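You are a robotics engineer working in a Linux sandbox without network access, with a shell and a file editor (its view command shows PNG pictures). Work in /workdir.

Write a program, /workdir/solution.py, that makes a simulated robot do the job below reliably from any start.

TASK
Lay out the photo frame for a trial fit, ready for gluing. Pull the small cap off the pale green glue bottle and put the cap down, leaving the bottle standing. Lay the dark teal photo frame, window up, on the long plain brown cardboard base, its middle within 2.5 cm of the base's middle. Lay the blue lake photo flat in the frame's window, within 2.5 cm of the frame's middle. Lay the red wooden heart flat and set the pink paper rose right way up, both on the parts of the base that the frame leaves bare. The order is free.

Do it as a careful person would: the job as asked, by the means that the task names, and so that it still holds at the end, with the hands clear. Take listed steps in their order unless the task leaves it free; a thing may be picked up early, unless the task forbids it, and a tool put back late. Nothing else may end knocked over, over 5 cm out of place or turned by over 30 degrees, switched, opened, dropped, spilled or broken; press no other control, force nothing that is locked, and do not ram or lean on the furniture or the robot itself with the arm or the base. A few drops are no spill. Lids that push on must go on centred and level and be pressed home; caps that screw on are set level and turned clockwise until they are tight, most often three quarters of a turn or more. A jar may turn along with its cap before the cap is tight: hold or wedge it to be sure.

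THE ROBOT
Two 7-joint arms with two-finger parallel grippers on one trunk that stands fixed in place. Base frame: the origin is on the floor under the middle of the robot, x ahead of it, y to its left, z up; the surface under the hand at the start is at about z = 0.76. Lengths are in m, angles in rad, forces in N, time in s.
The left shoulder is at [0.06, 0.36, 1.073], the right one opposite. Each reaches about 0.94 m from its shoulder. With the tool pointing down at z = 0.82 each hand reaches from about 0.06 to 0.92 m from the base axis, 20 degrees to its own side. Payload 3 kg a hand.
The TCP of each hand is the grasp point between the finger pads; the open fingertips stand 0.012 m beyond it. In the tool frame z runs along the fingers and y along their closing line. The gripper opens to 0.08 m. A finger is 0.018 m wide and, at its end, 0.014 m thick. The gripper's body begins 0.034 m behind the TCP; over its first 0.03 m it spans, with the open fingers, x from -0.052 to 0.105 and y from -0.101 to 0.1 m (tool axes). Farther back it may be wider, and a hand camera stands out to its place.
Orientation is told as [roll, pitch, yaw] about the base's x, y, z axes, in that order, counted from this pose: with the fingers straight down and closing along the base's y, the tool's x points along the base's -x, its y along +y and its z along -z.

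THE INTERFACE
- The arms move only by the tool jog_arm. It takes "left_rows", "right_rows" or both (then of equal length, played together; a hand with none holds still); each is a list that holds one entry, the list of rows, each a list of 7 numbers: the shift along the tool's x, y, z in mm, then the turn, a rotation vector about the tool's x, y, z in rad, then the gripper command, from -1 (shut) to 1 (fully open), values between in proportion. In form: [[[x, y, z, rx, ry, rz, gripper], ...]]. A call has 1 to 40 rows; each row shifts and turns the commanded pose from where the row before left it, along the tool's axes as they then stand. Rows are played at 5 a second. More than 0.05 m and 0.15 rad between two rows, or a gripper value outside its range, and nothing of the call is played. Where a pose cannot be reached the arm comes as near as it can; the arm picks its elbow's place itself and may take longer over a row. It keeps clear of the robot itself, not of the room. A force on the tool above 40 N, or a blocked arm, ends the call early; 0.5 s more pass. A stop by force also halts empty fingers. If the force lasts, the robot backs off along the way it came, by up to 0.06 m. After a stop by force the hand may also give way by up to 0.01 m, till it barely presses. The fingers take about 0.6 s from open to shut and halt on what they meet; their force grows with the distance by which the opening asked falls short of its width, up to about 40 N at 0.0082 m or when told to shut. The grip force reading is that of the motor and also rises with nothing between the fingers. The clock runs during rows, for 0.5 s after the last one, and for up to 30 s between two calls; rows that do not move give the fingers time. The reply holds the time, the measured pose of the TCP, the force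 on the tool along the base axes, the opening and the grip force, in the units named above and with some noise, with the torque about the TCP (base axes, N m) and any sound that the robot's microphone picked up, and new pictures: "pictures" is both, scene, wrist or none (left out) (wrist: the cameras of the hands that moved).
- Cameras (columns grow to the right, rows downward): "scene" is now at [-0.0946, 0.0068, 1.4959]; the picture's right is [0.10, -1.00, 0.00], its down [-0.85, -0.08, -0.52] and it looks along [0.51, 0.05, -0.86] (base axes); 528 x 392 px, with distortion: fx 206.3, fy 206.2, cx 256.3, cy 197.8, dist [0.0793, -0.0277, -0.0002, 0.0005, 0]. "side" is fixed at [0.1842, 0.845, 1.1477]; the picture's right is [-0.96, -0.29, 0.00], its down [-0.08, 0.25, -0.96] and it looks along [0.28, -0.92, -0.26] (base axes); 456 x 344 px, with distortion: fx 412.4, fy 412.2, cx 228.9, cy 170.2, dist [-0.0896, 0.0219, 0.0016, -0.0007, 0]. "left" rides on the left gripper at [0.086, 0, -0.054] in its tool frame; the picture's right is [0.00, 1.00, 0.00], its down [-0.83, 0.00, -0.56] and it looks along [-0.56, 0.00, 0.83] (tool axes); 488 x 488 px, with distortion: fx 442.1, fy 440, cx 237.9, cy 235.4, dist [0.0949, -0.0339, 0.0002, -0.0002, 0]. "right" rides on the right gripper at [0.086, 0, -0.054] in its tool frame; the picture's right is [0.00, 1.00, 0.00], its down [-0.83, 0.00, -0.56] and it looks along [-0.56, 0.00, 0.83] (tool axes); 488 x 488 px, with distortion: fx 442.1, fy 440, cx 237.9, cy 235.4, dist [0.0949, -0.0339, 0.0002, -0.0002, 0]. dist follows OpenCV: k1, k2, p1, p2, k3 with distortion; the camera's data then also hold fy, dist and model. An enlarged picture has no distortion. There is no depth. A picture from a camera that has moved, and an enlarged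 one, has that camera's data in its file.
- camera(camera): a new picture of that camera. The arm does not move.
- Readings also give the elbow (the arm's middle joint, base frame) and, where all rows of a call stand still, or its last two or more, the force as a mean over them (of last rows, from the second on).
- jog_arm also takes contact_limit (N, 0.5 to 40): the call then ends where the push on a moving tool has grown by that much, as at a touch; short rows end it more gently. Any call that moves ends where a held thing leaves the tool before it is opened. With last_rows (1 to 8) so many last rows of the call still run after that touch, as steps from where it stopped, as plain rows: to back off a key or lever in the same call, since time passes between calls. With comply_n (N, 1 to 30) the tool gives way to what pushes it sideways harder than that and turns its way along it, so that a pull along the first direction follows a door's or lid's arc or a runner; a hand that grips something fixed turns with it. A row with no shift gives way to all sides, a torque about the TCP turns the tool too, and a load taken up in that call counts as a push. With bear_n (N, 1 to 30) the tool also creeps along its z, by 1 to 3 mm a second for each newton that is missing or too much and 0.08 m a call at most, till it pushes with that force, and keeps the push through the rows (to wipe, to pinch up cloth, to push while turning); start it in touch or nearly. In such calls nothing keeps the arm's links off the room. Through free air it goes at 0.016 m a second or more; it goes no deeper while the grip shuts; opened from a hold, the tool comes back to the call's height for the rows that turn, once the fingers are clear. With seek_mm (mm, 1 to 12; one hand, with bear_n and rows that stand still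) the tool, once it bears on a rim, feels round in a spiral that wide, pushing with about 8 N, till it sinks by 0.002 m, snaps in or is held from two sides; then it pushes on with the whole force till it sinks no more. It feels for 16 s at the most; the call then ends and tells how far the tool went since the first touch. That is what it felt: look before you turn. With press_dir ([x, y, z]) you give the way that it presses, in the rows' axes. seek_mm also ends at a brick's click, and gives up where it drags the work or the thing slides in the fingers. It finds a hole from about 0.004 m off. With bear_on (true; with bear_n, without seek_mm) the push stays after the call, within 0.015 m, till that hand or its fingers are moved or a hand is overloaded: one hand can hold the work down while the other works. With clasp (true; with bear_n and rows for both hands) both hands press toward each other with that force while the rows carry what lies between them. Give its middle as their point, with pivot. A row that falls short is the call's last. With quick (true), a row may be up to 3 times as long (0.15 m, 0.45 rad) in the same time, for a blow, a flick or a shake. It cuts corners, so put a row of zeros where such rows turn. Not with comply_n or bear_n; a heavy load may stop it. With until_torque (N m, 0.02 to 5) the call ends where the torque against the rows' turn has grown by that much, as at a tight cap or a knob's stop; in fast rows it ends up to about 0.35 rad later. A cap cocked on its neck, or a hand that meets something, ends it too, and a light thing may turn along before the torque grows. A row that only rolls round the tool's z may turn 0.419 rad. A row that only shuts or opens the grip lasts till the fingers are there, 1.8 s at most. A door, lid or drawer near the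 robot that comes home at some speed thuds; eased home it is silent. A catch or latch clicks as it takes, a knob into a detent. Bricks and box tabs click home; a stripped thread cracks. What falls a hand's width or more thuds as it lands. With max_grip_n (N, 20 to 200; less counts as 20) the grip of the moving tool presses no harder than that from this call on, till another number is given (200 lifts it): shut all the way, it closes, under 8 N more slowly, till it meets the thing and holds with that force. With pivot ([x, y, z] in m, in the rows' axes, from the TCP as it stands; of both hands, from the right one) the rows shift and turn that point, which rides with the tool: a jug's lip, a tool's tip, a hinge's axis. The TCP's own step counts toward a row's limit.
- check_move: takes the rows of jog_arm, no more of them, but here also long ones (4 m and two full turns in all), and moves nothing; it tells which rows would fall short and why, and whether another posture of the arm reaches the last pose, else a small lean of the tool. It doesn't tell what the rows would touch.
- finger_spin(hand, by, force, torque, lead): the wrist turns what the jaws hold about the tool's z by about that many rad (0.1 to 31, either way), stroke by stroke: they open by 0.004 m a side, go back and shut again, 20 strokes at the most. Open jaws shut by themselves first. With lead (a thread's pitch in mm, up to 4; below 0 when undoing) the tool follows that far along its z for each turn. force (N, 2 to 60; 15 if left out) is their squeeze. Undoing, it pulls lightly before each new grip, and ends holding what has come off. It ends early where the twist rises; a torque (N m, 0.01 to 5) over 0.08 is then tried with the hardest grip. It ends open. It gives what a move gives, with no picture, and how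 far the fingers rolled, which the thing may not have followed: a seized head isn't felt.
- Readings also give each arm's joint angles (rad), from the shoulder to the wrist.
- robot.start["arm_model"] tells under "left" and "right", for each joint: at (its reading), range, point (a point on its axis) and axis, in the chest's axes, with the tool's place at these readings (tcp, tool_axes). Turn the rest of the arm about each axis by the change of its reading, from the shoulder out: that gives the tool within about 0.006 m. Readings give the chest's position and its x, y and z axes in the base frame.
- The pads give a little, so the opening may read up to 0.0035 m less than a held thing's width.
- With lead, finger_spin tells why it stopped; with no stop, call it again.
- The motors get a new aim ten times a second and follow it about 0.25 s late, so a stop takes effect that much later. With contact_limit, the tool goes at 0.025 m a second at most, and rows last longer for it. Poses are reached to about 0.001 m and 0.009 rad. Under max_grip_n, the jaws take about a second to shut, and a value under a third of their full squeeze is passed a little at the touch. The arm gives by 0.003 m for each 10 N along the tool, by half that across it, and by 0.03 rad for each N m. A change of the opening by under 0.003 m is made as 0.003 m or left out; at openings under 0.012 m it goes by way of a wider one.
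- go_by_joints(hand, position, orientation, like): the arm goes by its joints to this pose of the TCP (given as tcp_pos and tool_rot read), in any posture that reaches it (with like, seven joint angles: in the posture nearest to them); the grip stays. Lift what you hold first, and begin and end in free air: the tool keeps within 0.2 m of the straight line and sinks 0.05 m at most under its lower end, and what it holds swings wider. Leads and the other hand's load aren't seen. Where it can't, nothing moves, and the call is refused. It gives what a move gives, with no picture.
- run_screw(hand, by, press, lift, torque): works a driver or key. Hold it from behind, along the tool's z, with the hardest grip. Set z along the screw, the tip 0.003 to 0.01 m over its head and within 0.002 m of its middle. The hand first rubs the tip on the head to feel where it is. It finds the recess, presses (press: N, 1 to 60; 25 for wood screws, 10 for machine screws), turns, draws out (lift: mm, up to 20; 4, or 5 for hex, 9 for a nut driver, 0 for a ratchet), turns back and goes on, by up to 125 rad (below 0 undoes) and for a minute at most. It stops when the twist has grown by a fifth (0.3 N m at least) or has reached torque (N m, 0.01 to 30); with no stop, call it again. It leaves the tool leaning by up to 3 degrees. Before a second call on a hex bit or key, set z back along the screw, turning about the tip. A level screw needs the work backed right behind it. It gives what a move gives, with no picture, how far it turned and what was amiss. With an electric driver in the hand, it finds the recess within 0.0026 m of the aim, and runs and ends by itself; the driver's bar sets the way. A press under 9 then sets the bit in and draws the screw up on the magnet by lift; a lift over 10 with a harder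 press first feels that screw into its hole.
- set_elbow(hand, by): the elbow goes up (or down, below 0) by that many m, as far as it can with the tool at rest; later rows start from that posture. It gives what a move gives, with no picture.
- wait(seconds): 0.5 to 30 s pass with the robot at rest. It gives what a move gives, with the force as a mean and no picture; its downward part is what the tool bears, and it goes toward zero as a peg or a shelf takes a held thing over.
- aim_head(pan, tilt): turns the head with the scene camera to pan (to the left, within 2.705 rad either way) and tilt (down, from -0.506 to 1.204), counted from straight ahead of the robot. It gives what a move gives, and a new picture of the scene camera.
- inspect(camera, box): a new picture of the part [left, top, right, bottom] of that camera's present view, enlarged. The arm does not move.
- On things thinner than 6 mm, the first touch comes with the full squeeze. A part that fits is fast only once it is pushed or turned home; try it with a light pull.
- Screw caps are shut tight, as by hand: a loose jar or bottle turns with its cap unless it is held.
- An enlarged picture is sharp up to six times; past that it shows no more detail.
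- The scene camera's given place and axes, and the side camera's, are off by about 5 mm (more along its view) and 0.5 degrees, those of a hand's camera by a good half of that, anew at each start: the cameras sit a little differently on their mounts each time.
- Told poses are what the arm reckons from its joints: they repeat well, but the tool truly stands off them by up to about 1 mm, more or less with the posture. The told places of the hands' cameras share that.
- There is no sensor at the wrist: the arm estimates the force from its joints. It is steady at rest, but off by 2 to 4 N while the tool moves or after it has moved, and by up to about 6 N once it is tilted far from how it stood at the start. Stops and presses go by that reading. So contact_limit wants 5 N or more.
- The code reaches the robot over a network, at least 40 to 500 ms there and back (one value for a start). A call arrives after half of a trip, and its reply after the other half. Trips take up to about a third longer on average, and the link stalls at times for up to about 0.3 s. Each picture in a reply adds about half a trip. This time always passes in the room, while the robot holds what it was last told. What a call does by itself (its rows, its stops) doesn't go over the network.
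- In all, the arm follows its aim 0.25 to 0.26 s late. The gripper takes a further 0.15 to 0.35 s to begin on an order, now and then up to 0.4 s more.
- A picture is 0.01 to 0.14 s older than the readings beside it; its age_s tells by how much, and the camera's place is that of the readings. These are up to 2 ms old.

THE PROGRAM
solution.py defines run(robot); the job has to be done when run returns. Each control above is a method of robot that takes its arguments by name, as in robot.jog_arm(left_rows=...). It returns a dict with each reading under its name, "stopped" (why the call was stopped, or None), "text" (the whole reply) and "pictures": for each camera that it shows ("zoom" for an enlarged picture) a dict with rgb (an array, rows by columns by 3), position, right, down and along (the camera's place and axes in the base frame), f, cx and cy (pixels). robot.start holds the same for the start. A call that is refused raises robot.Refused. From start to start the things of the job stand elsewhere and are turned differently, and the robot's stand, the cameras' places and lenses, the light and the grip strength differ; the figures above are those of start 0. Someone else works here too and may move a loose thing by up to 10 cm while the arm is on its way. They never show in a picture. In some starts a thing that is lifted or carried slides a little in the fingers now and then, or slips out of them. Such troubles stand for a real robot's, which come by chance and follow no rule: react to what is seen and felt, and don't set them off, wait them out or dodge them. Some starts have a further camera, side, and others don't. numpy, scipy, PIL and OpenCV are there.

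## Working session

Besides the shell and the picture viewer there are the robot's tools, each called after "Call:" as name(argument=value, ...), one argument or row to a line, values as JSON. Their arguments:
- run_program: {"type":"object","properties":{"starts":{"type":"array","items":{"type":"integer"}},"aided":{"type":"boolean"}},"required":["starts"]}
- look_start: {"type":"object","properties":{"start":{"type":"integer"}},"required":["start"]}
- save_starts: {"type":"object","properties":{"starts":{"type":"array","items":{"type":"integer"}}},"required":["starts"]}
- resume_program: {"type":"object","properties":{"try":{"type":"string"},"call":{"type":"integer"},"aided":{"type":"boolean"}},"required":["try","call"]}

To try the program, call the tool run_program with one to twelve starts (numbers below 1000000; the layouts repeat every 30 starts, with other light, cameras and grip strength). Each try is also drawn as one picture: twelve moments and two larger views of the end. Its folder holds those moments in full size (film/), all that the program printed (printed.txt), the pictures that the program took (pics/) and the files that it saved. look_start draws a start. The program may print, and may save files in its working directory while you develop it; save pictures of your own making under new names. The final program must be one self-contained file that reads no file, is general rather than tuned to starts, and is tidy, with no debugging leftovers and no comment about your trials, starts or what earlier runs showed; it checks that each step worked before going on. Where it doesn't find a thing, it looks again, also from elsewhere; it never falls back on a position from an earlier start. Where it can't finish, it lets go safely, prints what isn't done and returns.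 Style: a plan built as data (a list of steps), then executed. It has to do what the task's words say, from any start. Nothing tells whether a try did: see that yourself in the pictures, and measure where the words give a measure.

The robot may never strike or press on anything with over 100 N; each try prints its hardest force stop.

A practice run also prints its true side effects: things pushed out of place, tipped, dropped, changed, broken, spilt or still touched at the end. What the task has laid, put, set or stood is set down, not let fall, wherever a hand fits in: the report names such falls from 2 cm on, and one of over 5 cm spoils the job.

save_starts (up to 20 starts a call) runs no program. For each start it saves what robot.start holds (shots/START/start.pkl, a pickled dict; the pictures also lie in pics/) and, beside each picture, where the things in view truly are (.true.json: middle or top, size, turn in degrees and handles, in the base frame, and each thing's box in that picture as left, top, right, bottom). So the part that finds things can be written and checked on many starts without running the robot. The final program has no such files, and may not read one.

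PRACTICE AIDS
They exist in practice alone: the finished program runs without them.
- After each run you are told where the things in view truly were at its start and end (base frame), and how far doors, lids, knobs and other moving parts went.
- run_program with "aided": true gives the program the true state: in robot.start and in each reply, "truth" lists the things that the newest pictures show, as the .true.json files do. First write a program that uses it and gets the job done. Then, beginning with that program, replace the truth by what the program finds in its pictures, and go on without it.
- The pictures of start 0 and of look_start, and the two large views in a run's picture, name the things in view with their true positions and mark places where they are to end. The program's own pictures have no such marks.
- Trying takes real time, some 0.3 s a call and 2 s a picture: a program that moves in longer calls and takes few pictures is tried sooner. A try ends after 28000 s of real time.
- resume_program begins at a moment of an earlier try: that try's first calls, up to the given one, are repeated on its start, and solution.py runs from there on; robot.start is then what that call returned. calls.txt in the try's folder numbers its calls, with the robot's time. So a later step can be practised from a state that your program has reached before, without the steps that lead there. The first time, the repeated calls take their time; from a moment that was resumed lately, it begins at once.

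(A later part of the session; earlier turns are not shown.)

```bash
cd /workdir; cat src/c_hand.py src/d_vision.py
```

```text
# ---------------------------------------------------------------- moving a hand

class Hand:
    """One arm of the robot, with its latest readings."""

    def __init__(self, robot, side):
        self.robot, self.side, self.reading = robot, side, robot.start
        self.arm = Arm(robot.start['arm_model'][side], np.array(robot.start['chest position']))
        self.rest = Pose(np.array([0.42, 0.45 if side == 'left' else -0.45, 1.15]), TOOL_AT_REST)
        self.asked = OPEN
        self.camera_error = np.zeros(3)

    @property
    def pose(self):
        turn = Rotation.from_euler('xyz', self.reading[self.side + '_tool_rot']).as_matrix()
        return Pose(np.array(self.reading[self.side + '_tcp_pos']), turn @ TOOL_AT_REST)

    @property
    def joints(self):
        return np.array(self.reading[self.side + '_joint angles'])

    @property
    def opening(self):
        return self.reading[self.side + '_opening']

    def is_at(self, pose, distance=0.008, angle=4 * DEG):
        turn = Rotation.from_matrix(self.pose.axes.T @ pose.axes).magnitude()
        return np.linalg.norm(self.pose.at - pose.at) < distance and turn < angle

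    def balls(self):
        """Middles and radii of balls that cover this arm and its hand."""
        skin = self.pose.at + HAND_SKIN @ self.pose.axes.T
        return np.vstack([self.arm.links(self.joints[None])[0], skin]), np.r_[LINK_RADII, [0.005] * len(skin)]

    def send(self, rows, **options):
        """Plays rows with the grip as last asked; gives the reason for a stop, if there was one."""
        rows = [[*map(float, row), float(np.clip(2 * self.asked / OPEN - 1, -1, 1))] for row in rows]
        for first in range(0, len(rows), 40):
            self.reading = self.robot.jog_arm(**{self.side + '_rows': [rows[first:first + 40]]}, **options)
            if self.reading['stopped']:
                break
        return self.reading['stopped']

    def play(self, poses, step, **options):
        rows, (at, axes) = [], self.pose
        for goal in poses:
            turn = Rotation.from_matrix(axes.T @ goal.axes).as_rotvec()
            count = int(1 + max(np.linalg.norm(goal.at - at) / step, np.linalg.norm(turn) / min(0.14, 6 * step + 0.03)))
            for _ in range(count):
                rows.append([*(1000 * (goal.at - at) @ axes / count), *(turn / count)])
                axes = axes @ turned(turn / count)
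            at = goal.at
        return self.send(rows, **options)

    def move(self, *poses, step=0.04):
        """Goes through free air, in rows of at most the given length."""
        stop = self.play(poses, step)
        if stop or not self.is_at(poses[-1]):
            raise Setback(f'the {self.side} hand did not get there: {stop or "it fell short"}')

    def feel(self, pose, step=0.0012):
        """Goes slowly toward a pose; tells whether it met something. A touch well short of it has to be felt twice."""
        met = None
        for _ in range(4):
            stop = self.play([pose], step, contact_limit=6)
            if not stop:
                return False
            if 'left the tool' in stop or (met is not None and np.linalg.norm(self.pose.at - met) < 0.0015):
                break
            met = self.pose.at
            short = np.linalg.norm(pose.at - met)
            if short < 0.004:
                break
            self.play([shifted(self.pose, 0.003 * (met - pose.at) / short)], 0.003)
        return True

    def jaws(self, width, force=200):
        self.asked = width
        return self.send([[0] * 6] * (2 if width else 4), max_grip_n=force)

    def begin(self, options, room):
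        """Picks the best of some routes and goes to its first pose, from above if there is no good straight way."""
        route = self.arm.choose(self.joints, options, room)
        if route and route.merit > 0.85:
            self.move(route.poses[0])
            return route
        if self.pose.at[2] < TRAVEL_HEIGHT - 0.01:
            self.play([raised(self.pose, TRAVEL_HEIGHT)], 0.04)
        options = [option._replace(poses=[raised(option.poses[0], TRAVEL_HEIGHT), *option.poses]) for option in options]
        route = self.arm.choose(self.joints, options, room, swing=True)
        if route is None:
            raise Setback(f'no clear way for the {self.side} arm')
        above = route.poses[0]
        if not route.straight:
            self.reading = self.robot.go_by_joints(
                hand=self.side, position=above.at.tolist(), like=route.joints.tolist(),
                orientation=Rotation.from_matrix(above.axes @ TOOL_AT_REST).as_euler('xyz').tolist())
        self.move(*route.poses[:2])
        return route._replace(poses=route.poses[1:])

    def picture(self):
        picture = dict(self.robot.camera(camera=self.side)['pictures'][self.side])
        picture['position'] = picture['position'] + self.pose.axes @ self.camera_error
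        return picture


# ---------------------------------------------------------------- seeing

FINGERS_IN_VIEW = 0.27  # a hand camera's picture is used down to this tangent; the fingers lie below
PHOTO_PRINT = (0.091, 0.058)  # the picture inside the photo's white margin
COLLAR_HEIGHT = 0.102  # the bottle is known by its purple collar
NOZZLE_WIDTH = 0.012
# Small things are known by the sides of their patch of colour.
PATCH = {'heart': (0.027, 0.031), 'rose': (0.023, 0.026), 'bottle': (0.022, 0.029), 'cap': (0.014, 0.017)}
LEAST_SCORE = {'base': 0.45, 'frame': 0.5, 'photo': 0.35, 'heart': 0.55, 'rose': 0.5, 'bottle': 0.35, 'cap': 0.5}

Outline = namedtuple('Outline', 'thing sides scale')  # how much of each side shows, and seen size over true size


def ramp(values, none, full):
    return np.clip((values - none) / (full - none), 0, 1)


def smooth(layer, cells):
    return cv2.blur(cv2.blur(layer.astype(np.float32), (int(cells) | 1,) * 2), (int(cells) | 1,) * 2)


# How much a colour looks like each thing: log red and blue against green, and log green, all against the table's.
LOOKS = {
    'frame': lambda red, blue, light: ramp(red, -0.1, -0.22) * ramp(blue - red, 0.15, 0.28) * ramp(light, -0.55, -0.85),
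    'base': lambda red, blue, light: ramp(red - blue, 0.14, 0.26) * ramp(blue, -0.06, -0.14) * ramp(red, -0.02, 0.04)
                                     * ramp(red, 0.4, 0.3) * ramp(light, -1.1, -0.8),
    'photo': lambda red, blue, light: ramp(blue - red, 0.08, 0.24) * ramp(light + blue, -1.0, -0.75) - ramp(blue, -0.15, -0.3),
    'heart': lambda red, blue, light: ramp(red, 0.3, 0.55) * ramp(blue, -0.12, 0.0),
    'rose': lambda red, blue, light: ramp(red, 0.08, 0.18) * ramp(blue, -0.1, -0.02) * ramp(red - blue, 0.02, 0.1),
    'bottle': lambda red, blue, light: ramp(red, 0.0, 0.06) * ramp(blue, 0.02, 0.08) * ramp(red - blue, 0.16, 0.08)
                                       * ramp(light, -0.4, -0.8),
    'cap': lambda red, blue, light: ramp(red, -0.01, -0.05) * ramp(red + blue, -0.05, -0.12),
}


def pixels_of(picture, points):
    """Columns and rows at which a picture shows points."""
    local = (points - picture['position']) @ np.array([picture['right'], picture['down'], picture['along']]).T
    x, y = (local[..., k] / np.maximum(local[..., 2], 0.001) for k in (0, 1))
    k1, k2, p1, p2, k3 = picture.get('dist', np.zeros(5))
    square = np.minimum(x * x + y * y, 2.5)
    radial = 1 + square * (k1 + square * (k2 + square * k3))
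    return (picture['cx'] + picture['f'] * (x * radial + 2 * p1 * x * y + p2 * (square + 2 * x * x)),
            picture['cy'] + picture.get('fy', picture['f']) * (y * radial + p1 * (square + 2 * y * y) + 2 * p2 * x * y))


def rectangle(size, count=12, part=0.84):
    """Points along the ends and the long sides of a level rectangle, their outward normals and their tangents."""
    normals = np.repeat([[1, 0, 0], [-1, 0, 0], [0, 1, 0], [0, -1, 0]], count, axis=0)
    tangents = np.cross(UP, normals)
    along = np.tile(np.linspace(-part / 2, part / 2, count), 4)[:, None]
    return (normals / 2 + along * tangents) * [*size, 0], normals, tangents


class View:
    """Pictures from one place, redrawn as a square-celled chart of the table's plane."""

    def __init__(self, pictures, middle, span, step, lowest=np.inf):
        self.eye, self.step = pictures[0]['position'], step
        self.origin = np.asarray(middle[:2]) - span / 2
        cells = np.arange(int(span / step)) * step
        self.places = np.stack(np.broadcast_arrays(self.origin[0] + cells[:, None], self.origin[1] + cells, TABLE), -1)
        total, weights = 0, 0
        for picture in pictures:
            height, width = picture['rgb'].shape[:2]
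            column, row = (values.astype(np.float32) for values in pixels_of(picture, self.places))
            last = min(height - 1, picture['cy'] + lowest * picture['f'])
            weight = np.maximum(np.min([column, width - 1 - column, row, last - row], axis=0), 0)
            colours = cv2.GaussianBlur(picture['rgb'].astype(np.float32), (0, 0), 0.8)
            total = total + weight[..., None] * np.log(cv2.remap(colours, column, row, cv2.INTER_LINEAR) + 8)
            weights = weights + weight
        self.seen = weights > 0
        self.logs = total / np.maximum(weights, 1e-6)[..., None]
        self.tint = None

    def balance(self, edge):
        """Tells colours apart from that of the bare table nearby, which changes with the light."""
        tint = self.logs - self.logs[..., 1:2] * np.float32([1, 0, 1])
        tint = tint[..., [0, 2, 1]]
        table = self.seen & (self.places[..., 0] > edge + 0.005) & (self.places[..., 0] < edge + 0.75)
        table = table if table.sum() > 1000 else self.seen
        low, high = np.percentile(tint[table][:, 2], [65, 95])
        white = np.median(tint[table & (tint[..., 2] >= low) & (tint[..., 2] <= high)], axis=0)
        self.tint = tint - white
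        for _ in range(3):
            bare = table & (np.abs(self.tint[..., :2]).max(-1) < 0.05) & (self.tint[..., 2] > -0.35)
            self.tint = tint - white - smooth((tint - white) * bare[..., None], 90) / (smooth(bare, 90) + 0.01)[..., None]
        return self

    def like(self, name):
        return (LOOKS[name](*np.moveaxis(self.tint, -1, 0)) * self.seen).astype(np.float32)

    def scale(self, z):
        """How much larger things at a height are drawn on the chart."""
        return (self.eye[2] - TABLE) / (self.eye[2] - z)

    def place(self, cell, z):
        """The point at a height that a cell of the chart shows."""
        drawn = self.origin + self.step * np.asarray(cell)
        return at_height(self.eye[:2] + (drawn - self.eye[:2]) / self.scale(z), z)

    def at_level(self, z):
        """The points at a height that all the cells show."""
        return self.eye + (self.places - self.eye) / self.scale(z)

    def sample(self, layer, points, outside=np.nan):
        """What a layer of the chart holds where it shows points."""
        drawn = self.eye[:2] + (points[..., :2] - self.eye[:2]) * self.scale(points[..., 2:])
        cells = np.moveaxis((drawn - self.origin) / self.step, -1, 0)
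        return ndimage.map_coordinates(layer.astype(np.float32), cells, order=1, cval=outside)

    def covered(self, box, margin):
        """The cells that show a box, or come within a margin of it."""
        levels = np.linspace(box.top, TABLE, int((box.top - TABLE) / 0.015) + 2)
        return np.any([box_gap(box, self.at_level(z)) < margin for z in levels], axis=0)

    def best_rectangle(self, layers, allowed, size, z, rate, fineness):
        """Tries a level rectangle at every yaw and allowed cell; gives the best score, and its middle and yaw.

        The layers are shrunk till it is about fineness cells wide and turned so that it lies along their columns.
        """
        extent = np.array(size) * self.scale(z) / self.step
        count = int(len(allowed) * min(1, fineness / extent[1]))
        shrink = len(allowed) / count
        layers = cv2.resize(np.dstack([*layers, allowed]).astype(np.float32), (count, count), interpolation=cv2.INTER_AREA)
        best = -1.0, self.eye, 0.0
        for yaw in np.linspace(0, np.pi, int(1.8 * max(fineness, 17)), endpoint=False):
            warp = cv2.getRotationMatrix2D((count / 2, count / 2), -yaw / DEG, 1) + [[0, 0, count // 4], [0, 0, count // 4]]
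            spun = cv2.warpAffine(layers, warp, (count * 3 // 2,) * 2)
            score = np.where(spun[..., -1] > 0.5, rate(spun[..., :-1], *(extent / shrink).round().astype(int)), -1)
            row, column = np.unravel_index(np.argmax(score), score.shape)
            if score[row, column] > best[0]:
                cell = (cv2.invertAffineTransform(warp) @ [column, row, 1])[::-1]
                best = score[row, column], self.place((cell + 0.5) * shrink - 0.5, z), yaw
        return best

    def snap(self, layer, guess, size, depth=0.0, reach=0.006):
        """Fits a level rectangle to the line where a layer falls off.

        A solid one of some depth shows its lower edge on the sides that face the camera.
        """
        outline, normals, tangents = rectangle(size)
        levers = np.column_stack([normals[:, :2], -(outline * tangents).sum(1), np.abs(normals[:, :2]) / 2])
        layer = np.where(self.seen, layer, np.nan)
        for reach in (reach, 0.6 * reach, 0.5 * reach):
            facing = ((to_local(guess, self.eye) - outline) * normals).sum(1) > 0
            offsets = np.arange(-reach - 0.001, reach + 0.00101, 0.00025)
            local = ((outline - depth * facing[:, None] * UP)[:, None, None] + offsets[:, None, None] * normals[:, None, None]
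                     + np.linspace(-0.003, 0.003, 7)[:, None] * tangents[:, None, None])
            profile = self.sample(layer, to_world(guess, local)).mean(2)
            fall = np.nan_to_num(profile[:, :-8] - profile[:, 8:])
            peak = fall.max(1, keepdims=True)
            crest = np.maximum(fall - 0.7 * peak, 0) * (np.abs(np.arange(fall.shape[1]) - fall.argmax(1)[:, None]) < 8)
            miss = crest @ offsets[4:-4] / (crest.sum(1) + 1e-9)
            clear = ramp(peak[:, 0], 0.03, 0.15)
            fit = optimize.least_squares(lambda x: np.r_[clear * (levers @ x - miss), 0.05 * x[:2], 0.005 * x[2], 0.3 * x[3:]],
                                         np.zeros(5), loss='cauchy', f_scale=0.0008, x_scale=[1, 1, 20, 1, 1]).x
            guess = Thing(to_world(guess, [*fit[:2], 0]), guess.yaw + fit[2])
        in_view = np.isfinite(profile).all(1).reshape(4, -1).sum(1)
        sides = (clear * (np.abs(levers @ fit - miss) < 0.0015)).reshape(4, -1).sum(1) / np.maximum(in_view, 3)
        return Outline(guess, sides, 1 + fit[3:].sum() / sum(size))

    def patches(self, evidence, z, thinnest=0.0):
        """Middle at a height, and short and long side, of each patch of evidence, without its hollows and thin spurs."""
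        solid = (smooth(evidence, 0.0015 / self.step) > 0.5).astype(np.uint8)
        brush = cv2.getStructuringElement(cv2.MORPH_ELLIPSE, (int(thinnest * self.scale(z) / self.step) | 1,) * 2)
        for contour in cv2.findContours(cv2.morphologyEx(solid, cv2.MORPH_OPEN, brush), cv2.RETR_EXTERNAL, cv2.CHAIN_APPROX_SIMPLE)[0]:
            hull = cv2.convexHull(contour)
            moments = cv2.moments(hull)
            if moments['m00'] > 6:
                sides = (np.sort(cv2.minAreaRect(hull)[1]) + 1) * self.step / self.scale(z)
                yield self.place(np.array([moments['m01'], moments['m10']]) / moments['m00'], z), sides

    def table_edge(self, start, end, ys):
        """The first x, coming toward the robot, at which the colour changes all along the table's front; or None."""
        xs = np.arange(start, end, -self.step / 2)
        points = lattice(xs, ys, [TABLE]).reshape(len(xs), len(ys), 3)
        colours = np.dstack([self.sample(np.where(self.seen, self.logs[..., k], np.nan), points) for k in range(3)])
        change = np.percentile(np.nan_to_num(np.abs(colours[8:] - colours[:-8]).max(-1)), 35, axis=1)
        if change.max() < 0.06:
            return None
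        first = np.argmax(change >= 0.06)
        crest = np.maximum(change[first:first + 14] - 0.7 * change[first:first + 14].max(), 0)
        return xs[first + 4] - self.step / 2 * (crest @ np.arange(len(crest))) / crest.sum()

    def free_space(self, edge, boxes):
        """A layer that tells how far each place is from anything on the table but these boxes."""
        odd = self.seen & (self.places[..., 0] > edge + 0.02) & (np.abs(self.tint[..., :2]).max(-1) > 0.18)
        for box in boxes:
            odd &= ~self.covered(box, 0.015)
        return ndimage.distance_transform_edt(~ndimage.binary_opening(odd)) * self.step


def box_mean(layers, length, width):
    return cv2.blur(layers, (width | 1, length | 1), borderType=cv2.BORDER_CONSTANT)


def filled(layers, length, width):
    """Rates rectangles by the evidence in them and none beside them. Layers: evidence, and where it is known."""
    rim = max(2, width // 5)
    means = [box_mean(layers[..., :2], *extent) for extent in ((length, width), (rim, width), (length, rim))]
    inside, ends, sides = (mean[..., 0] / np.maximum(mean[..., 1], 0.45) for mean in means)
    beside = [np.roll(np.maximum(mean, 0), way * (extent // 2 + rim), axis) for way in (-1, 1)
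              for axis, (mean, extent) in enumerate(((ends, length), (sides, width)))]
    return (inside - 0.7 * np.max(beside, axis=0) - 0.3 * np.mean(beside, axis=0)) * (0.7 + 0.3 * means[0][..., 1])


def margined(layers, length, width):
    """Rates rectangles by the evidence in them and a light margin round them. Layers: as for filled, and lightness."""
    known, light, margin = layers[..., 1] > 0.99, layers[..., 2], 0
    for way, (axis, extent, strip) in product((-1, 1), ((0, length, (1, width)), (1, width, (length, 1)))):
        rise = ramp(np.roll(light, way, axis) - np.roll(light, -way, axis), 0.05, 0.3)
        rise *= np.roll(known, 1, axis) & np.roll(known, -1, axis)
        margin += np.roll(box_mean(rise, *strip), way * (extent // 2), axis) / 4
    return margin * (0.4 + 0.6 * box_mean(layers[..., 0], length, width))


def hand_view(picture):
    """The chart of a hand camera's picture, about as fine as the picture."""
    distance = (TABLE - picture['position'][2]) / picture['along'][2]
    step = 1.1 * distance / picture['f']
    return View([picture], picture['position'] + distance * picture['along'], 560 * step, step, FINGERS_IN_VIEW)


def heart_shape(points):
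    """Which points lie on a heart whose lobes point along x."""
    x, y = points[..., 0], np.abs(points[..., 1])
    return (np.hypot(x - 0.0063, y - 0.0078) < 0.0082) | ((x < 0.0063) & (y < np.minimum(x + 0.0145, 0.014)))


def fallen_cap_shape(points):
    """Which points lie on a fallen cap whose narrow, closed end points along x."""
    x, y = points[..., 0], np.abs(points[..., 1])
    return (np.abs(x) < 0.0115) & (y < 0.0065 - 0.087 * x)


SHAPES = {'heart': (heart_shape, 0.0017), 'cap': (fallen_cap_shape, -0.0006)}  # with the x of the centre of the area
MILLIMETRE_GRID = lattice(*[np.linspace(-0.02, 0.02, 41)] * 2, [0])


def stands_upright(view, cap):
    """Seen from straight above, a standing cap covers some 150 square millimetres and a fallen one 290."""
    return view.sample(view.like('cap'), cap.at + MILLIMETRE_GRID + 0.01 * UP, 0).sum() < 220


def nozzle_shows(view, bottle):
    """Whether the top of the bottle is purple, as it is without the cap."""
    nozzle = bottle.at + lattice([-0.001, 0.001], [-0.001, 0.001], [CAP_SEAT + 0.003, CAP_SEAT + 0.007])
    return view.sample(view.like('bottle'), nozzle, 0).mean() > 0.25


def held_collar(picture):
    """Which pixels between the fingers, in a hand camera's picture, show the collar of a held bottle."""
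    row, column = int(picture['cy']), int(picture['cx'])
    purple = np.log(cv2.blur(picture['rgb'][row:, column - 100:column + 100], (7, 7)) + 8.0) @ [1, -2, 1]
    return purple > np.mean(np.percentile(purple, [40, 92]))


def spot_patch(view, name, allowed, z):
    """Finds a small thing by the size of its patch of colour."""
    found = [(0.0, None)]
    height = COLLAR_HEIGHT if name == 'bottle' else SIZE[name][2] / 2
    for spur in (0, NOZZLE_WIDTH) if name == 'bottle' else (0,):
        for middle, sides in view.patches(view.like(name) * allowed, z + height, spur):
            score, thing = np.prod(np.minimum(sides / PATCH[name], PATCH[name] / sides)), Thing(at_height(middle, z), 0.0)
            around = middle + lattice(*[np.linspace(-0.008, 0.008, 7)] * 2, [0])
            if name == 'rose':
                score *= np.percentile(view.sample(view.tint[..., 0], around, 0), 70) < 0.55  # paler than the heart
            elif name == 'bottle' and score > LEAST_SCORE[name]:
                score *= nozzle_shows(view, thing) == bool(spur)
                score *= ramp(view.sample(view.like('cap'), around - 0.025 * UP, 0).mean(), 0.05, 0.25)  # its pale green body
            found.append((score, thing))
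    return max(found, key=lambda item: item[0])


def spot(view, name, allowed, z, cover=()):
    """Where a thing that lies at about a height is best seen among the allowed cells: a score, and the thing."""
    known = view.seen
    for box in cover:
        known = known & ~view.covered(box, 0.002)
    if name in PATCH:
        return spot_patch(view, name, allowed & known, z)
    size = PHOTO_PRINT if name == 'photo' else SIZE[name][:2]
    rate, fineness = (margined, 38) if name == 'photo' and view.step < 0.0015 else (filled, 18)
    layers = [view.like(name) * known, known, view.logs[..., 0]]
    score, middle, yaw = view.best_rectangle(layers, allowed, size, z + SIZE[name][2], rate, fineness)
    return score, Thing(at_height(middle, z), yaw)


def refine(view, name, thing):
    """Measures a spotted thing closely; gives None where its outline does not show well enough."""
    z, height = thing.at[2], SIZE[name][2]
    if name in SHAPES:
        evidence, points, (shape, centre) = view.like(name), MILLIMETRE_GRID + height / 2 * UP, SHAPES[name]
        guesses = [Thing(thing.at - centre * flat(yaw), yaw) for yaw in np.arange(0, 360, 3) * DEG]
        return min(guesses, key=lambda guess: np.abs(view.sample(evidence, to_world(guess, points), 0) - shape(points)).sum())
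    if name in PATCH:
        return thing
    top = thing._replace(at=thing.at + height * UP)
    if name == 'photo':
        outline = view.snap(-view.logs[..., 0], top, PHOTO_PRINT, reach=0.004)
        if outline.sides[:2].max() < 0.6 or outline.sides[2:].min() < 0.65:
            return None
    else:
        outline = view.snap(view.like(name), top, SIZE[name][:2], height, reach=0.008)
    return Thing(at_height(outline.thing.at, z), outline.thing.yaw)


def window_outline(view, frame):
    """The rim of the frame's window, which need not be cut in its very middle; None while something lies there."""
    top = frame._replace(at=frame.at + SIZE['frame'][2] * UP)
    inside = to_world(top, lattice(*[np.linspace(-0.5, 0.5, 15)] * 2, [0]) * [*WINDOW, 0])
    if view.sample(view.like('frame'), inside, 0).mean() < 0.8:
        return None
    return view.snap(-view.logs.mean(-1), top, WINDOW, reach=0.004)


def lies_within(view, rim, photo):
    """Whether the photo rests nowhere on the window's rim.

    A dark line has to show between the rim and the white margin. At the near end the rim hides
    that line, so there the photo has to stop well short of it.
    """
    near, offset = np.sign(to_local(rim, view.eye)[0]), to_local(rim, photo.at)
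    points, normals, _ = rectangle(np.array(WINDOW) - 0.0012, count=60, part=0.98)
    line = view.sample(view.tint[..., 2], to_world(rim, points[normals[:, 0] != near]), 0)
    return np.sort(line)[-3] < -0.5 and near * offset[0] < 0.0045 and apart(rim.at, photo.at) < 0.012


def survey_pictures(robot):
    """Enlarged pictures of the head camera that cover the table."""
    whole = robot.aim_head(pan=0.0, tilt=0.82)['pictures']['scene']
    height, width = whole['rgb'].shape[:2]
    pictures = []
    for xs, ys in product(((0.13, 0.6), (0.58, 1.25)), ((-0.6, 0.02), (-0.02, 0.58))):
        corners = np.column_stack(pixels_of(whole, lattice(xs, ys, [TABLE]))).clip(0, [width - 1, height - 1])
        box = [int(value) for value in (*corners.min(0), *corners.max(0))]
        pictures.append(robot.inspect(camera='scene', box=box)['pictures']['zoom'])
    return pictures
```

```bash
cd /workdir; cat src/e_job.py src/g_plan.py
```

```text
# ---------------------------------------------------------------- knowing where the things are

VIEW_DISTANCE = {'base': 0.36, 'frame': 0.26, 'photo': 0.22, 'heart': 0.18, 'rose': 0.18, 'bottle': 0.27, 'cap': 0.18}
SEEN_WITH = {'base': ('frame', 'heart', 'rose'), 'frame': ('photo',), 'photo': ('frame',)}
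HIDDEN_BY = {'base': 'frame', 'cap': 'bottle'}
SURVEYED = ('frame', 'base', 'photo', 'heart', 'rose', 'bottle')  # the frame comes first, as it may hide the base
ROUND = np.arange(-180, 180, 30) * DEG


def view_of(name, thing, axes):
    """The pose with these tool axes from which the hand camera has a thing in its middle."""
    middle = thing.at + UP * SIZE[name][2] / 2
    return Pose(middle - axes @ (CAMERA_PLACE + VIEW_DISTANCE[name] * CAMERA_AXIS), axes)


def leanings(heading, place, shoulder):
    """Upright tool axes and, for a place far from or close to the shoulder, leaning ones; with their costs."""
    outward, reach = np.sign(np.cos(heading - bearing(place - shoulder))), apart(place, shoulder)
    leans = [0, 12, 24] if reach > 0.73 else [0, -12] if reach < 0.33 else [0]
    return [(tool(heading, (90 - outward * lean) * DEG), abs(lean) / 40) for lean in leans]


def views_of(name, thing, hand, headings=ROUND):
    return [Option([view_of(name, thing, axes)], cost) for heading in headings
            for axes, cost in leanings(heading, thing.at, hand.arm.shoulder)]


class Bench:
    """What is known of the table and the things on it, and the ways of finding out."""

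    def __init__(self, robot):
        self.robot = robot
        self.left, self.right = Hand(robot, 'left'), Hand(robot, 'right')
        self.things = {}
        self.last_places = {}  # where each thing was last seen close up or left; it is not sought far from there
        self.presumed = set()  # things that were handled and have not been seen since
        self.view, self.unseen = None, []  # a hand camera's latest chart, and what was missed in it
        self.edge = Room.PLATFORM.at[0] + Room.PLATFORM.length / 2
        self.chart = self.free_space = None
        self.head_error = np.zeros(3)
        self.cameras_trued = self.bottle_held = False
        self.window = None  # its outline, in the frame's own axes
        self.photo_seated = False
        self.poor_views = []

    def known(self, *names):
        return all(name in self.things and name not in self.presumed for name in names)

    def note(self, name, thing):
        self.things[name], self.last_places[name] = thing, thing.at
        self.presumed.discard(name)

    def presume(self, name, place, yaw):
        self.note(name, self.lying(name, place, yaw))
        self.presumed.add(name)

    def room(self, hand, target=None):
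        other = self.right if hand is self.left else self.left
        boxes = {name: box_of(name, thing) for name, thing in self.things.items()}
        if 'bottle' in boxes and not self.bottle_held and target != 'bottle':  # it is easily knocked over
            boxes['bottle'] = boxes['bottle']._replace(length=0.055, width=0.055, top=boxes['bottle'].top + 0.005)
        targets = [boxes.pop(target)] if target in boxes else []
        return Room(self.edge, list(boxes.values()), targets, *other.balls())

    def space(self, points, *without):
        """How far places on the table are from clutter and from the known things."""
        ground = np.asarray(points) * [1, 1, 0]
        gaps = [box_gap(box_of(name, thing), ground) for name, thing in self.things.items() if name not in without]
        return np.min([self.chart.sample(self.free_space, ground + TABLE * UP - self.head_error, 0), *gaps], axis=0)

    def lying(self, name, place, yaw):
        """A thing at a place, at the height of what it would lie on there."""
        ground, height = at_height(place, 0), TABLE
        base, frame = self.things.get('base'), self.things.get('frame')
        if name not in ('base', 'bottle') and base and box_gap(box_of('base', base), ground) < 0:
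            height += SIZE['base'][2]
        if name not in ('base', 'bottle', 'frame') and frame and box_gap(box_of('frame', frame), ground) < 0:
            inside = np.all(np.abs(to_local(frame, ground)[:2]) < np.array(WINDOW) / 2)
            height = frame.at[2] + (WINDOW_FLOOR if inside else SIZE['frame'][2])
        return Thing(at_height(place, height), yaw)

    def park(self, hand):
        if not hand.is_at(hand.rest):
            hand.begin([Option([hand.rest])], self.room(hand))

    def spotted(self, view, name, allowed):
        """A thing as a chart shows it among the allowed cells, or None."""
        z = self.things[name].at[2] if name in self.things else TABLE
        cover = [box_of(other, thing) for other, thing in self.things.items() if other == HIDDEN_BY.get(name)]
        places = view.at_level(z + SIZE[name][2])
        on_table = (places[..., 0] > self.edge - 0.02) & (places[..., 0] < 1.05) & (places[..., 1] < 0.48)
        if name in self.last_places:
            on_table &= np.linalg.norm(places - self.last_places[name], axis=-1) < 0.25
        score, thing = spot(view, name, view.seen & on_table & allowed(places), z, cover)
        if score < LEAST_SCORE[name]:
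            return None
        level = self.lying(name, thing.at, thing.yaw).at[2]
        return thing._replace(at=view.eye + (thing.at - view.eye) * view.scale(z) / view.scale(level))

    def survey(self, ruled_out=()):
        """Looks for all missing things with the head camera, but not at places that are ruled out."""
        for hand in (self.right,) if self.bottle_held else (self.right, self.left):
            self.park(hand)
        pictures = [{**picture, 'position': picture['position'] + self.head_error} for picture in survey_pictures(self.robot)]
        view = View(pictures, [0.7, 0.0], 1.25, 0.002)
        if self.chart is None:
            self.edge = view.table_edge(0.6, 0.14, np.linspace(-0.3, 0.3, 61)) or self.edge
        view.balance(self.edge)
        for name in SURVEYED:
            thing = self.things.get(name) or self.spotted(view, name, lambda places: np.all(
                [np.linalg.norm((places - place)[..., :2], axis=-1) > 0.04 for place in ruled_out], axis=0))
            if thing:
                self.things[name] = thing
        if self.chart is None:
            self.chart = view
            self.free_space = view.free_space(self.edge, [box_of(*item) for item in self.things.items()])

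    def find(self, name, ruled_out=()):
        """Looks for a missing thing with the head camera, then with a hand camera from over several parts of the table."""
        if name not in self.things:
            self.survey(ruled_out)
        hand, side = (self.left, 1) if name in ('bottle', 'cap') else (self.right, -1)
        for out, across in ((0.4, 0.03), (0.4, 0.3), (0.15, 0.3), (0.15, 0.03), (0.3, -0.15), (0.3, 0.15)):
            if name in self.things:
                return
            station = Thing(np.array([self.edge + out, side * across, TABLE]), 0.0)
            hand.begin(self.shunning(views_of('base', station, hand)), self.room(hand))
            self.measure(hand, name)
        if name not in self.things:
            self.poor_views.append(hand.pose.axes)
            raise Setback(f'the {name} was not found')

    def see(self, view, name):
        """Measures a thing near where it was, or anywhere in the chart if it is missing; tells whether it shows."""
        old = self.things.get(name)
        thing = self.spotted(view, name, lambda places: old is None or np.linalg.norm(places - old.at, axis=-1) < 0.2)
        thing = thing and refine(view, name, thing)
        if thing and old and name not in PATCH:
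            thing = thing._replace(yaw=old.yaw + wrap(thing.yaw - old.yaw, np.pi))
        if thing:
            self.note(name, thing)
        return bool(thing)

    def measure(self, hand, name):
        """Measures a thing, and what lies on or under it, in a new picture of a hand camera; tells whether all of them show."""
        view = self.view = hand_view(hand.picture()).balance(self.edge)
        names = [name] + [other for other in SEEN_WITH.get(name, ()) if {name, other} <= set(self.things)
                          and apart(self.things[other].at, self.things[name].at) < max(SIZE[name] + SIZE[other]) / 2 + 0.01]
        self.unseen = [other for other in (*SURVEYED, 'cap') if other in names and not self.see(view, other)]
        outline = name == 'frame' and not self.unseen and window_outline(view, self.things['frame'])
        if outline:
            self.window = outline._replace(thing=Thing(to_local(self.things['frame'], outline.thing.at), 0.0))
        if name in ('frame', 'photo'):
            self.photo_seated = (len(names) == 2 and not self.unseen
                                 and lies_within(view, self.window_at(SIZE['frame'][2]), self.things['photo']))
        return not self.unseen

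    def window_at(self, height):
        """The middle of the window at a height over the frame's underside."""
        frame = self.things['frame']
        return Thing(to_world(frame, at_height(self.window.thing.at if self.window else [0, 0], height)), frame.yaw)

    def shunning(self, options):
        """Makes routes dearer that begin with a view from which something did not show or did not work."""
        def dislike(axes):
            return sum(0.7 for poor in self.poor_views if (poor @ CAMERA_AXIS) @ (axes @ CAMERA_AXIS) > np.cos(28 * DEG))

        return [option._replace(cost=option.cost + dislike(option.poses[0].axes)) for option in options]

    def sight(self, hand, name, options_for):
        """Looks at a thing from the start of the best route to it; gives that route as it suits what was seen."""
        ruled_out, misses = [], 0
        for _ in range(7):
            self.find(name, ruled_out)
            hand.asked = OPEN
            hand.begin(self.shunning(options_for(self.things[name])), self.room(hand, name))
            if self.measure(hand, name):
                near = [option for option in options_for(self.things[name]) if hand.is_at(option.poses[0], 0.035, 20 * DEG)]
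                route = hand.arm.choose(hand.joints, near, self.room(hand, name), at_work=True) if near else None
                if route:
                    return route
                continue
            self.poor_views.append(hand.pose.axes)
            misses += 1
            if misses % 2 == 0 or name == 'bottle':
                lost = {other: self.things.pop(other) for other in self.unseen}
                ruled_out += [lost[name].at] if name in lost and misses > 2 else []
        raise Setback(f'there was no good view of the {name}')

    def look(self, name, headings=ROUND):
        self.sight(self.right, name, lambda thing: views_of(name, thing, self.right, headings))
        return self.things[name]

    def look_at_edge(self):
        """Measures the table's front edge from above, where nothing hangs before it."""
        hand = self.right
        hand.begin(views_of('frame', Thing(np.array([self.edge, 0.02, TABLE]), 0.0), hand, [0.0]), self.room(hand))
        edge = hand_view(hand.picture()).table_edge(self.edge + 0.05, self.edge - 0.05, np.linspace(-0.07, 0.11, 61))
        if edge is None:
            raise Setback("the table's edge did not show")
        self.edge = edge

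    def true_cameras(self):
        """Finds how far the right hand's and the head's camera are off their given places, from two views of the frame."""
        hand = self.right
        self.find('frame')
        surveyed, frames, effects, heights = self.things['frame'], [], [], []
        for heading in (90 * DEG, -90 * DEG):
            frames.append(self.look('frame', [heading]))
            if self.window is None:
                raise Setback("the frame's window did not show")
            axes, eye = hand.pose.axes, hand.pose.at + hand.pose.axes @ CAMERA_PLACE
            ray = frames[-1].at - eye
            effects.append((axes - np.outer(ray, axes[2]) / ray[2])[:2])
            heights.append([*axes[2], -ray[2] * (1 / self.window.scale - 1)])
        height = np.mean(heights, axis=0)
        error = np.linalg.solve(np.vstack([effects[0] - effects[1], height[:3]]), [*(frames[1].at - frames[0].at)[:2], height[3]])
        if np.linalg.norm(np.cross(error, CAMERA_AXIS)) > 0.011 or abs(frames[1].yaw - frames[0].yaw) > 2 * DEG:
            raise Setback('the two views of the frame do not agree')
        hand.camera_error = error
        frame = frames[1]._replace(at=frames[1].at + np.r_[effects[1] @ error, 0])
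        if apart(frame.at, surveyed.at) < 0.03:
            self.head_error = at_height(frame.at - surveyed.at, 0)
            self.edge += self.head_error[0]
            self.things = {name: thing._replace(at=thing.at + self.head_error) for name, thing in self.things.items()}
        self.things['frame'] = frame
        self.cameras_trued = True


# ---------------------------------------------------------------- the plan

Step = namedtuple('Step', 'goal hand action is_done needs', defaults=(lambda job: True,))
TRIES = 6


def trim_step(goal, name, is_done, *needs):
    return Step(goal, 'right', lambda job: job.lay_trim(name), lambda job: is_done(job, name), *needs)


def parking_step(side):
    return Step(f'take the {side} hand clear', side, lambda job: job.park(getattr(job, side)),
                lambda job: getattr(job, side).is_at(getattr(job, side).rest))


PREPARING = [
    Step('look over the table', 'right', Job.survey, lambda job: job.chart is not None),
    Step('true the cameras', 'right', Job.true_cameras, lambda job: job.cameras_trued),
    Step('hold the bottle', 'left', Job.hold_bottle, lambda job: job.bottle_held),
]
UNCAPPING = [
    Step('pull the cap off and put it down', 'right', Job.uncap, lambda job: job.cap_off, lambda job: job.bottle_held),
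]
CLEARING = [trim_step(f"move the {name} out of the frame's way", name, Job.off_frame_place) for name in ('heart', 'rose')]
LAYING = [
    Step('lay the frame on the base', 'right', Job.lay_frame, Job.frame_on_base),
    Step('lay the photo in the window', 'right', Job.lay_photo, lambda job: job.photo_seated, Job.frame_on_base),
    trim_step('lay the heart on the base', 'heart', Job.on_bare_base, Job.frame_on_base),
    trim_step('set the rose on the base', 'rose', Job.on_bare_base, Job.frame_on_base),
]
TIDYING = [
    parking_step('right'),
    Step('stand the bottle back in its place', 'left', Job.return_bottle, Job.bottle_stands_free),
    Step('see that the cap stands', 'left', Job.stand_cap, lambda job: job.cap_stands,
         lambda job: job.cap_off and not job.bottle_held),
    parking_step('left'),
]
REVIEWING = [Step('look over the finished work', 'right', Job.review, lambda job: job.reviewed)]
# Later rounds of laying mend whatever has shifted meanwhile, or is found amiss in the review.
PLAN = PREPARING + UNCAPPING + CLEARING + 2 * LAYING + TIDYING + REVIEWING + 2 * LAYING + TIDYING


def carry_out(job, step):
    """Tries a step till its check holds; a step whose check already holds is passed over."""
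    job.poor_views = []
    for _ in range(TRIES):
        if step.is_done(job) or not step.needs(job):
            return
        try:
            step.action(job)
        except (Setback, job.robot.Refused) as setback:
            print(f'Trying to {step.goal}: {setback}.')
            job.let_go(step.hand)


def run(robot):
    job = Job(robot)
    for step in PLAN:
        carry_out(job, step)
    undone = [step.goal for step in UNCAPPING + LAYING + TIDYING if not step.is_done(job)]
    print('Not done: ' + '; '.join(undone) + '.' if undone else 'All done.')
```

```bash
cd /workdir; sed -n 1,270p src/f_work.py
```

```text
# ---------------------------------------------------------------- the work

CARRY_HEIGHT = 0.03  # of a thing's underside over the table: clear of a rose on the base
BOTTLE_GRIP_HEIGHT = 0.069
BOTTLE_LIFT = 0.013
OVERHANG = 0.032  # of the photo over the table's edge, so that a finger gets under it
PHOTO_POINTS = lattice(*[np.linspace(-0.5, 0.5, 4)] * 2, [0]) * SIZE['photo']

# Openings at which each thing is held.
HOLDS = {'bottle': (0.033, 0.043), 'cap': (0.0095, 0.017), 'frame': (0.015, 0.026), 'photo': (0.0006, 0.004),
         'heart': (0.017, 0.036), 'rose': (0.017, 0.03)}
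# Closing line, grip point in the thing's own axes, and cost.
GRIPS = {'heart': [(90 * DEG, (0.006, 0), 0.1), (45 * DEG, (0.002, 0.0035), 0), (-45 * DEG, (0.002, -0.0035), 0)],
         'rose': [(closing * DEG, (0, 0), 0) for closing in range(0, 180, 30)]}


def tips_on(point, axes):
    """The pose that has the lowest edge of the fingertips at a point."""
    low_side = -np.sign(axes[2, 0]) * FINGER_HALF_WIDTH
    tilted = min(1.0, abs(axes[2, 0]) / 0.4)
    over = axes @ [0.4 * tilted * low_side, 0, FINGERTIP]
    return Pose(point - at_height(over, axes[2] @ [low_side, 0, FINGERTIP]), axes)


def fingertips(pose, width):
    """Points on the ends of the fingers at an opening."""
    across = [side * (width / 2 + out) for side in (-1, 1) for out in (0, FINGER_THICKNESS + 0.002)]
    return pose.at + lattice([-FINGER_HALF_WIDTH, FINGER_HALF_WIDTH], across, [FINGERTIP]) @ pose.axes.T


def under_photo(foot, heading, slope, dip, roll, depth, width):
    """The pose whose lower finger reaches by depth under the near end of a photo that slopes up from its far end."""
    end = foot + SIZE['photo'][0] * (np.sin(slope) * UP - np.cos(slope) * flat(heading))
    axes = tool(heading, dip)
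    return Pose(end + axes @ [width / 2, 0, depth - FINGERTIP], tool(heading, dip, roll))


def transfer(name, thing, goal, grip):
    """The poses of moving a flat thing: view, over it, grip, lifted, over the goal, and set down."""
    end = carried(grip, thing, goal)
    high = grip.at[2] - thing.at[2] + max(TABLE + CARRY_HEIGHT, thing.at[2] + 0.015)
    return [view_of(name, thing, grip.axes), shifted(grip, 0.025 * UP), grip, raised(grip, high), raised(end, high), end]


def bottle_grip(bottle):
    """The side grip of a standing bottle, with the fingers along its yaw."""
    return Pose(bottle.at + BOTTLE_GRIP_HEIGHT * UP, tool(bottle.yaw, 6 * DEG))


def bottle_view(bottle):
    return view_of('bottle', bottle, tool(bottle.yaw, 25 * DEG))


class Job(Bench):
    """The steps of the work, and the checks on them."""

    def __init__(self, robot):
        super().__init__(robot)
        self.bottle_home = None
        self.bottle_turn = 0.0
        self.cap_off = self.cap_stands = self.reviewed = False

    # ---- taking and setting down

    def grasp(self, hand, name, force=20):
        if hand.jaws(0, force):
            raise Setback(f'the fingers caught on something at the {name}')
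        self.check_hold(hand, name)

    def close_on(self, hand, name, grip):
        """Takes a small thing with the fingertips just off what it lies on."""
        hand.move(shifted(grip, 0.016 * UP), step=0.015)
        hand.feel(shifted(grip, -0.008 * UP))
        if hand.pose.at[2] > grip.at[2] + 0.002:
            raise Setback(f'the fingers came down on something at the {name}')
        hand.move(shifted(hand.pose, 0.0007 * UP), step=0.003)
        self.grasp(hand, name)

    @staticmethod
    def check_hold(hand, name):
        least, most = HOLDS[name]
        if not least <= hand.opening <= most:
            raise Setback(f'the {name} is not in the fingers (opening {hand.opening:.4f} m)')

    def lower(self, hand, name, pose):
        """Lowers what a hand holds to a pose, or till it rests; it may have slid down in the fingers."""
        if hand.pose.at[2] > pose.at[2] + 0.03:
            hand.move(shifted(pose, 0.025 * UP), step=0.015)
        if hand.feel(shifted(pose, 0.0002 * UP)):
            hand.play([shifted(hand.pose, 0.0007 * UP)], 0.003)
        self.check_hold(hand, name)

    def set_down(self, hand, name, pose):
        self.lower(hand, name, pose)
        hand.jaws(hand.opening + 0.016)
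        hand.move(shifted(hand.pose, 0.05 * UP), step=0.015)

    def finger_cost(self, pose, width, name):
        """Grows as the open fingers come near other things."""
        tips = fingertips(pose, width)
        below = [other for other, thing in self.things.items() if thing.at[2] + SIZE[other][2] < tips[:, 2].min() + 0.002]
        return 60 * max(0, 0.012 - self.space(tips, name, *below).min())

    def let_go(self, side):
        """After a setback: sets down what a hand may still hold, and draws it clear."""
        hand = getattr(self, side)
        if hand.asked == 0:
            hand.jaws(0, 20)
            if hand.opening > HOLDS['photo'][1]:
                hand.feel(Pose(at_height(hand.pose.at, TABLE), hand.pose.axes))
                hand.play([shifted(hand.pose, 0.001 * UP)], 0.003)
            hand.jaws(OPEN if hand is self.left else hand.opening + 0.02)
        clear = backed(hand.pose, 0.06 if hand is self.left else 0.03)
        if hand.pose.at[2] < TRAVEL_HEIGHT:
            hand.play([clear, raised(clear, TRAVEL_HEIGHT)], 0.015)
        if hand is self.left:
            self.bottle_held = False

    # ---- bottle and cap

    def bottle_spot(self):
        """A clear place for the bottle that both hands reach, away from the rest of the work."""
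        places = lattice(np.arange(self.edge + 0.06, 0.62, 0.01), np.arange(0.16, 0.42, 0.01), [TABLE])
        work = np.min([box_gap(box_of(name, self.things[name]), places)
                       for name in ('frame', 'photo', 'base') if name in self.things], axis=0, initial=1.0)
        reach = np.linalg.norm((places - self.right.arm.shoulder)[:, :2], axis=1)
        score = (4 * np.minimum(self.space(places, 'bottle'), 0.055) + 2 * np.minimum(work, 0.13)
                 - 3 * np.maximum(reach - 0.82, 0) - 0.3 * np.linalg.norm(places[:, :2] - [0.5, 0.3], axis=1))
        return places[np.argmax(score)]

    def bottle_way(self, start, goal):
        """The poses that carry the bottle low over the table, round other things, to a goal."""
        bends = (start.at + goal.at) / 2 + lattice(*[np.linspace(-0.12, 0.12, 13)] * 2, [0])
        ways = np.concatenate([np.linspace(start.at, bends, 12), np.linspace(bends, goal.at, 12)])
        costs = (200 * (np.maximum(0.035 - self.space(ways, 'bottle'), 0) ** 2).sum(0)
                 + (np.linalg.norm(np.diff(ways, axis=0), axis=2) ** 2).sum(0) * 20 + (ways[..., 0].min(0) < self.edge + 0.04))
        bend = Thing(bends[np.argmin(costs)], start.yaw + wrap(goal.yaw - start.yaw) / 2)
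        return [shifted(bottle_grip(place), BOTTLE_LIFT * UP) for place in (start, bend, goal)] + [bottle_grip(goal)]

    def take_bottle(self, goal_for):
        """Takes the bottle by its side with the left hand and stands it where goal_for says for that heading."""
        hand = self.left

        def options(bottle):
            found = []
            for swerve in np.arange(-60, 46, 15) * DEG:
                bottle = bottle._replace(yaw=bearing(bottle.at - hand.arm.shoulder) + swerve)
                grip = bottle_grip(bottle)
                found.append(Option([bottle_view(bottle), backed(grip, 0.08), grip,
                                     *self.bottle_way(bottle, goal_for(bottle.yaw))], 0.1 * abs(swerve), bottle))
            return found

        route = self.sight(hand, 'bottle', options)
        bottle, grip = route.note, route.poses[2]
        for distance in (0.08, 0.04):
            hand.move(backed(grip, distance), step=0.015)
            if not self.measure(hand, 'bottle') or apart(self.things['bottle'].at, bottle.at) > 0.02:
                raise Setback('the bottle is no longer where it was seen')
        self.presumed.add('bottle')
        if hand.feel(grip, step=0.004):
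            raise Setback('the left hand met something on its way to the bottle')
        self.grasp(hand, 'bottle')
        self.bottle_held = True
        self.bottle_home = bottle.at if self.bottle_home is None else self.bottle_home
        self.carry_bottle(goal_for(bottle.yaw))

    def held_bottle(self):
        return Thing(at_height(self.left.pose.at, TABLE), bearing(self.left.pose.axes[:, 2]))

    def carry_bottle(self, goal):
        """Watches the bottle on its way: once it has slid down in the fingers it would drag on the table and tip."""
        hand, start = self.left, self.held_bottle()
        *way, end = self.bottle_way(start, goal)
        gripped = held_collar(hand.picture())
        try:
            for pose in legs([hand.pose, *way], 0.016):
                hand.move(pose, step=0.009)
                collar = held_collar(hand.picture())
                if (collar & gripped).sum() < 0.8 * (collar | gripped).sum():
                    raise Setback('the bottle has shifted in the fingers')
            self.lower(hand, 'bottle', end)
        finally:
            self.presume('bottle', *self.held_bottle())
            self.bottle_turn += wrap(self.things['bottle'].yaw - start.yaw)

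    def hold_bottle(self):
        spot = self.bottle_spot()
        self.take_bottle(lambda heading: Thing(spot, -90 * DEG))

    def cap_routes(self):
        """Ways to take the cap from the side opposite the left hand, pull it off and stand it beside the bottle."""
        bottle = self.held_bottle()
        places = np.array([bottle.at + reach * flat(bottle.yaw + side * DEG)
                           for reach in (0.06, 0.08) for side in range(-60, 61, 20)])
        off_way = np.linalg.norm(places[:, None] - np.linspace(bottle.at, self.bottle_home, 20), axis=2).min(1)
        scores = (2 * np.minimum(self.space(places, 'bottle'), 0.035) + 2 * np.minimum(places[:, 0] - self.edge, 0.06)
                  + np.minimum(off_way, 0.06) + 0.1 * places[:, 1])
        seat, options = Thing(bottle.at + CAP_SEAT * UP, 0.0), []
        for dip, (place, score) in product((55 * DEG, 65 * DEG), zip(places, scores)):
            grip = Pose(seat.at + 0.017 * UP, tool(bottle.yaw + np.pi, dip))
            end = carried(grip, seat, Thing(place, 0.0))
            options.append(Option([backed(grip, 0.06), grip, shifted(grip, 0.028 * UP), raised(end, grip.at[2] + 0.028), end],
                                  -10 * score, place))
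        return options

    def uncap(self):
        hand = self.right
        hand.asked = 0.035
        route = hand.begin(self.cap_routes(), self.room(hand))
        planned = self.held_bottle()
        for _ in range(3):
            if not self.measure(hand, 'bottle'):
                raise Setback('the top of the bottle did not show')
            if nozzle_shows(self.view, self.things['bottle']):
                self.cap_off = True
                return
            if apart(self.things['bottle'].at, self.left.pose.at) < 0.008:
                break
            self.left.jaws(0.055)
            if self.measure(hand, 'bottle'):
                self.left.move(bottle_grip(planned._replace(at=self.things['bottle'].at)), step=0.005)
            self.grasp(self.left, 'bottle')
        shift = self.things['bottle'].at - planned.at
        _, grip, pulled, over, end = (shifted(pose, shift) for pose in route.poses)
        hand.move(backed(grip, 0.03), step=0.01)
        if hand.feel(grip, step=0.003):
            raise Setback('the right hand met something on its way to the cap')
        self.grasp(hand, 'cap')
        hand.move(pulled, step=0.003)
        self.check_hold(hand, 'cap')
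        self.cap_off = True
        self.presume('cap', route.note + shift, 0.0)
        hand.move(over, step=0.015)
        self.set_down(hand, 'cap', end)

    def return_bottle(self):
        hand = self.left

        def home(heading):
            return Thing(self.bottle_home, heading - self.bottle_turn)

        if self.bottle_held:
            self.carry_bottle(home(self.held_bottle().yaw))
        else:
            self.take_bottle(home)
        self.bottle_held = False
        hand.jaws(OPEN)
        hand.move(backed(hand.pose, 0.08), step=0.012)
        self.sight(hand, 'bottle', lambda bottle: [Option([bottle_view(bottle._replace(yaw=heading))]) for heading in ROUND])
        self.cap_off = nozzle_shows(self.view, self.things['bottle'])

    def bottle_stands_free(self):
        if self.bottle_held or not self.known('bottle'):
            return False
        return self.bottle_home is None or (apart(self.things['bottle'].at, self.bottle_home) < 0.03
                                            and abs(self.bottle_turn) < 20 * DEG)

    def stand_cap(self):
        """Looks at the cap and, if it has fallen over, tilts it upright; one that lies awkwardly is first turned."""
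        hand = self.left
        self.sight(hand, 'cap', lambda cap: [Option([view_of('cap', cap, tool(heading, 56 * DEG))]) for heading in ROUND])
        cap = self.things['cap']
        self.cap_stands = stands_upright(self.view, cap)
        if self.cap_stands:
            return
        grip = tips_on(to_world(cap, [0.006, 0, 0.001]), tool(cap.yaw, 116 * DEG))
        moves = [(grip, Pose(cap.at + 0.019 * UP, tool(heading, 42 * DEG)), 0) for heading in ROUND]
        for facing, yaw in product((0, np.pi), (-135 * DEG, 60 * DEG)):
            grip = tips_on(cap.at + 0.001 * UP, tool(cap.yaw + facing))
            moves.append((grip, carried(grip, cap, cap._replace(yaw=yaw)), 1))
```

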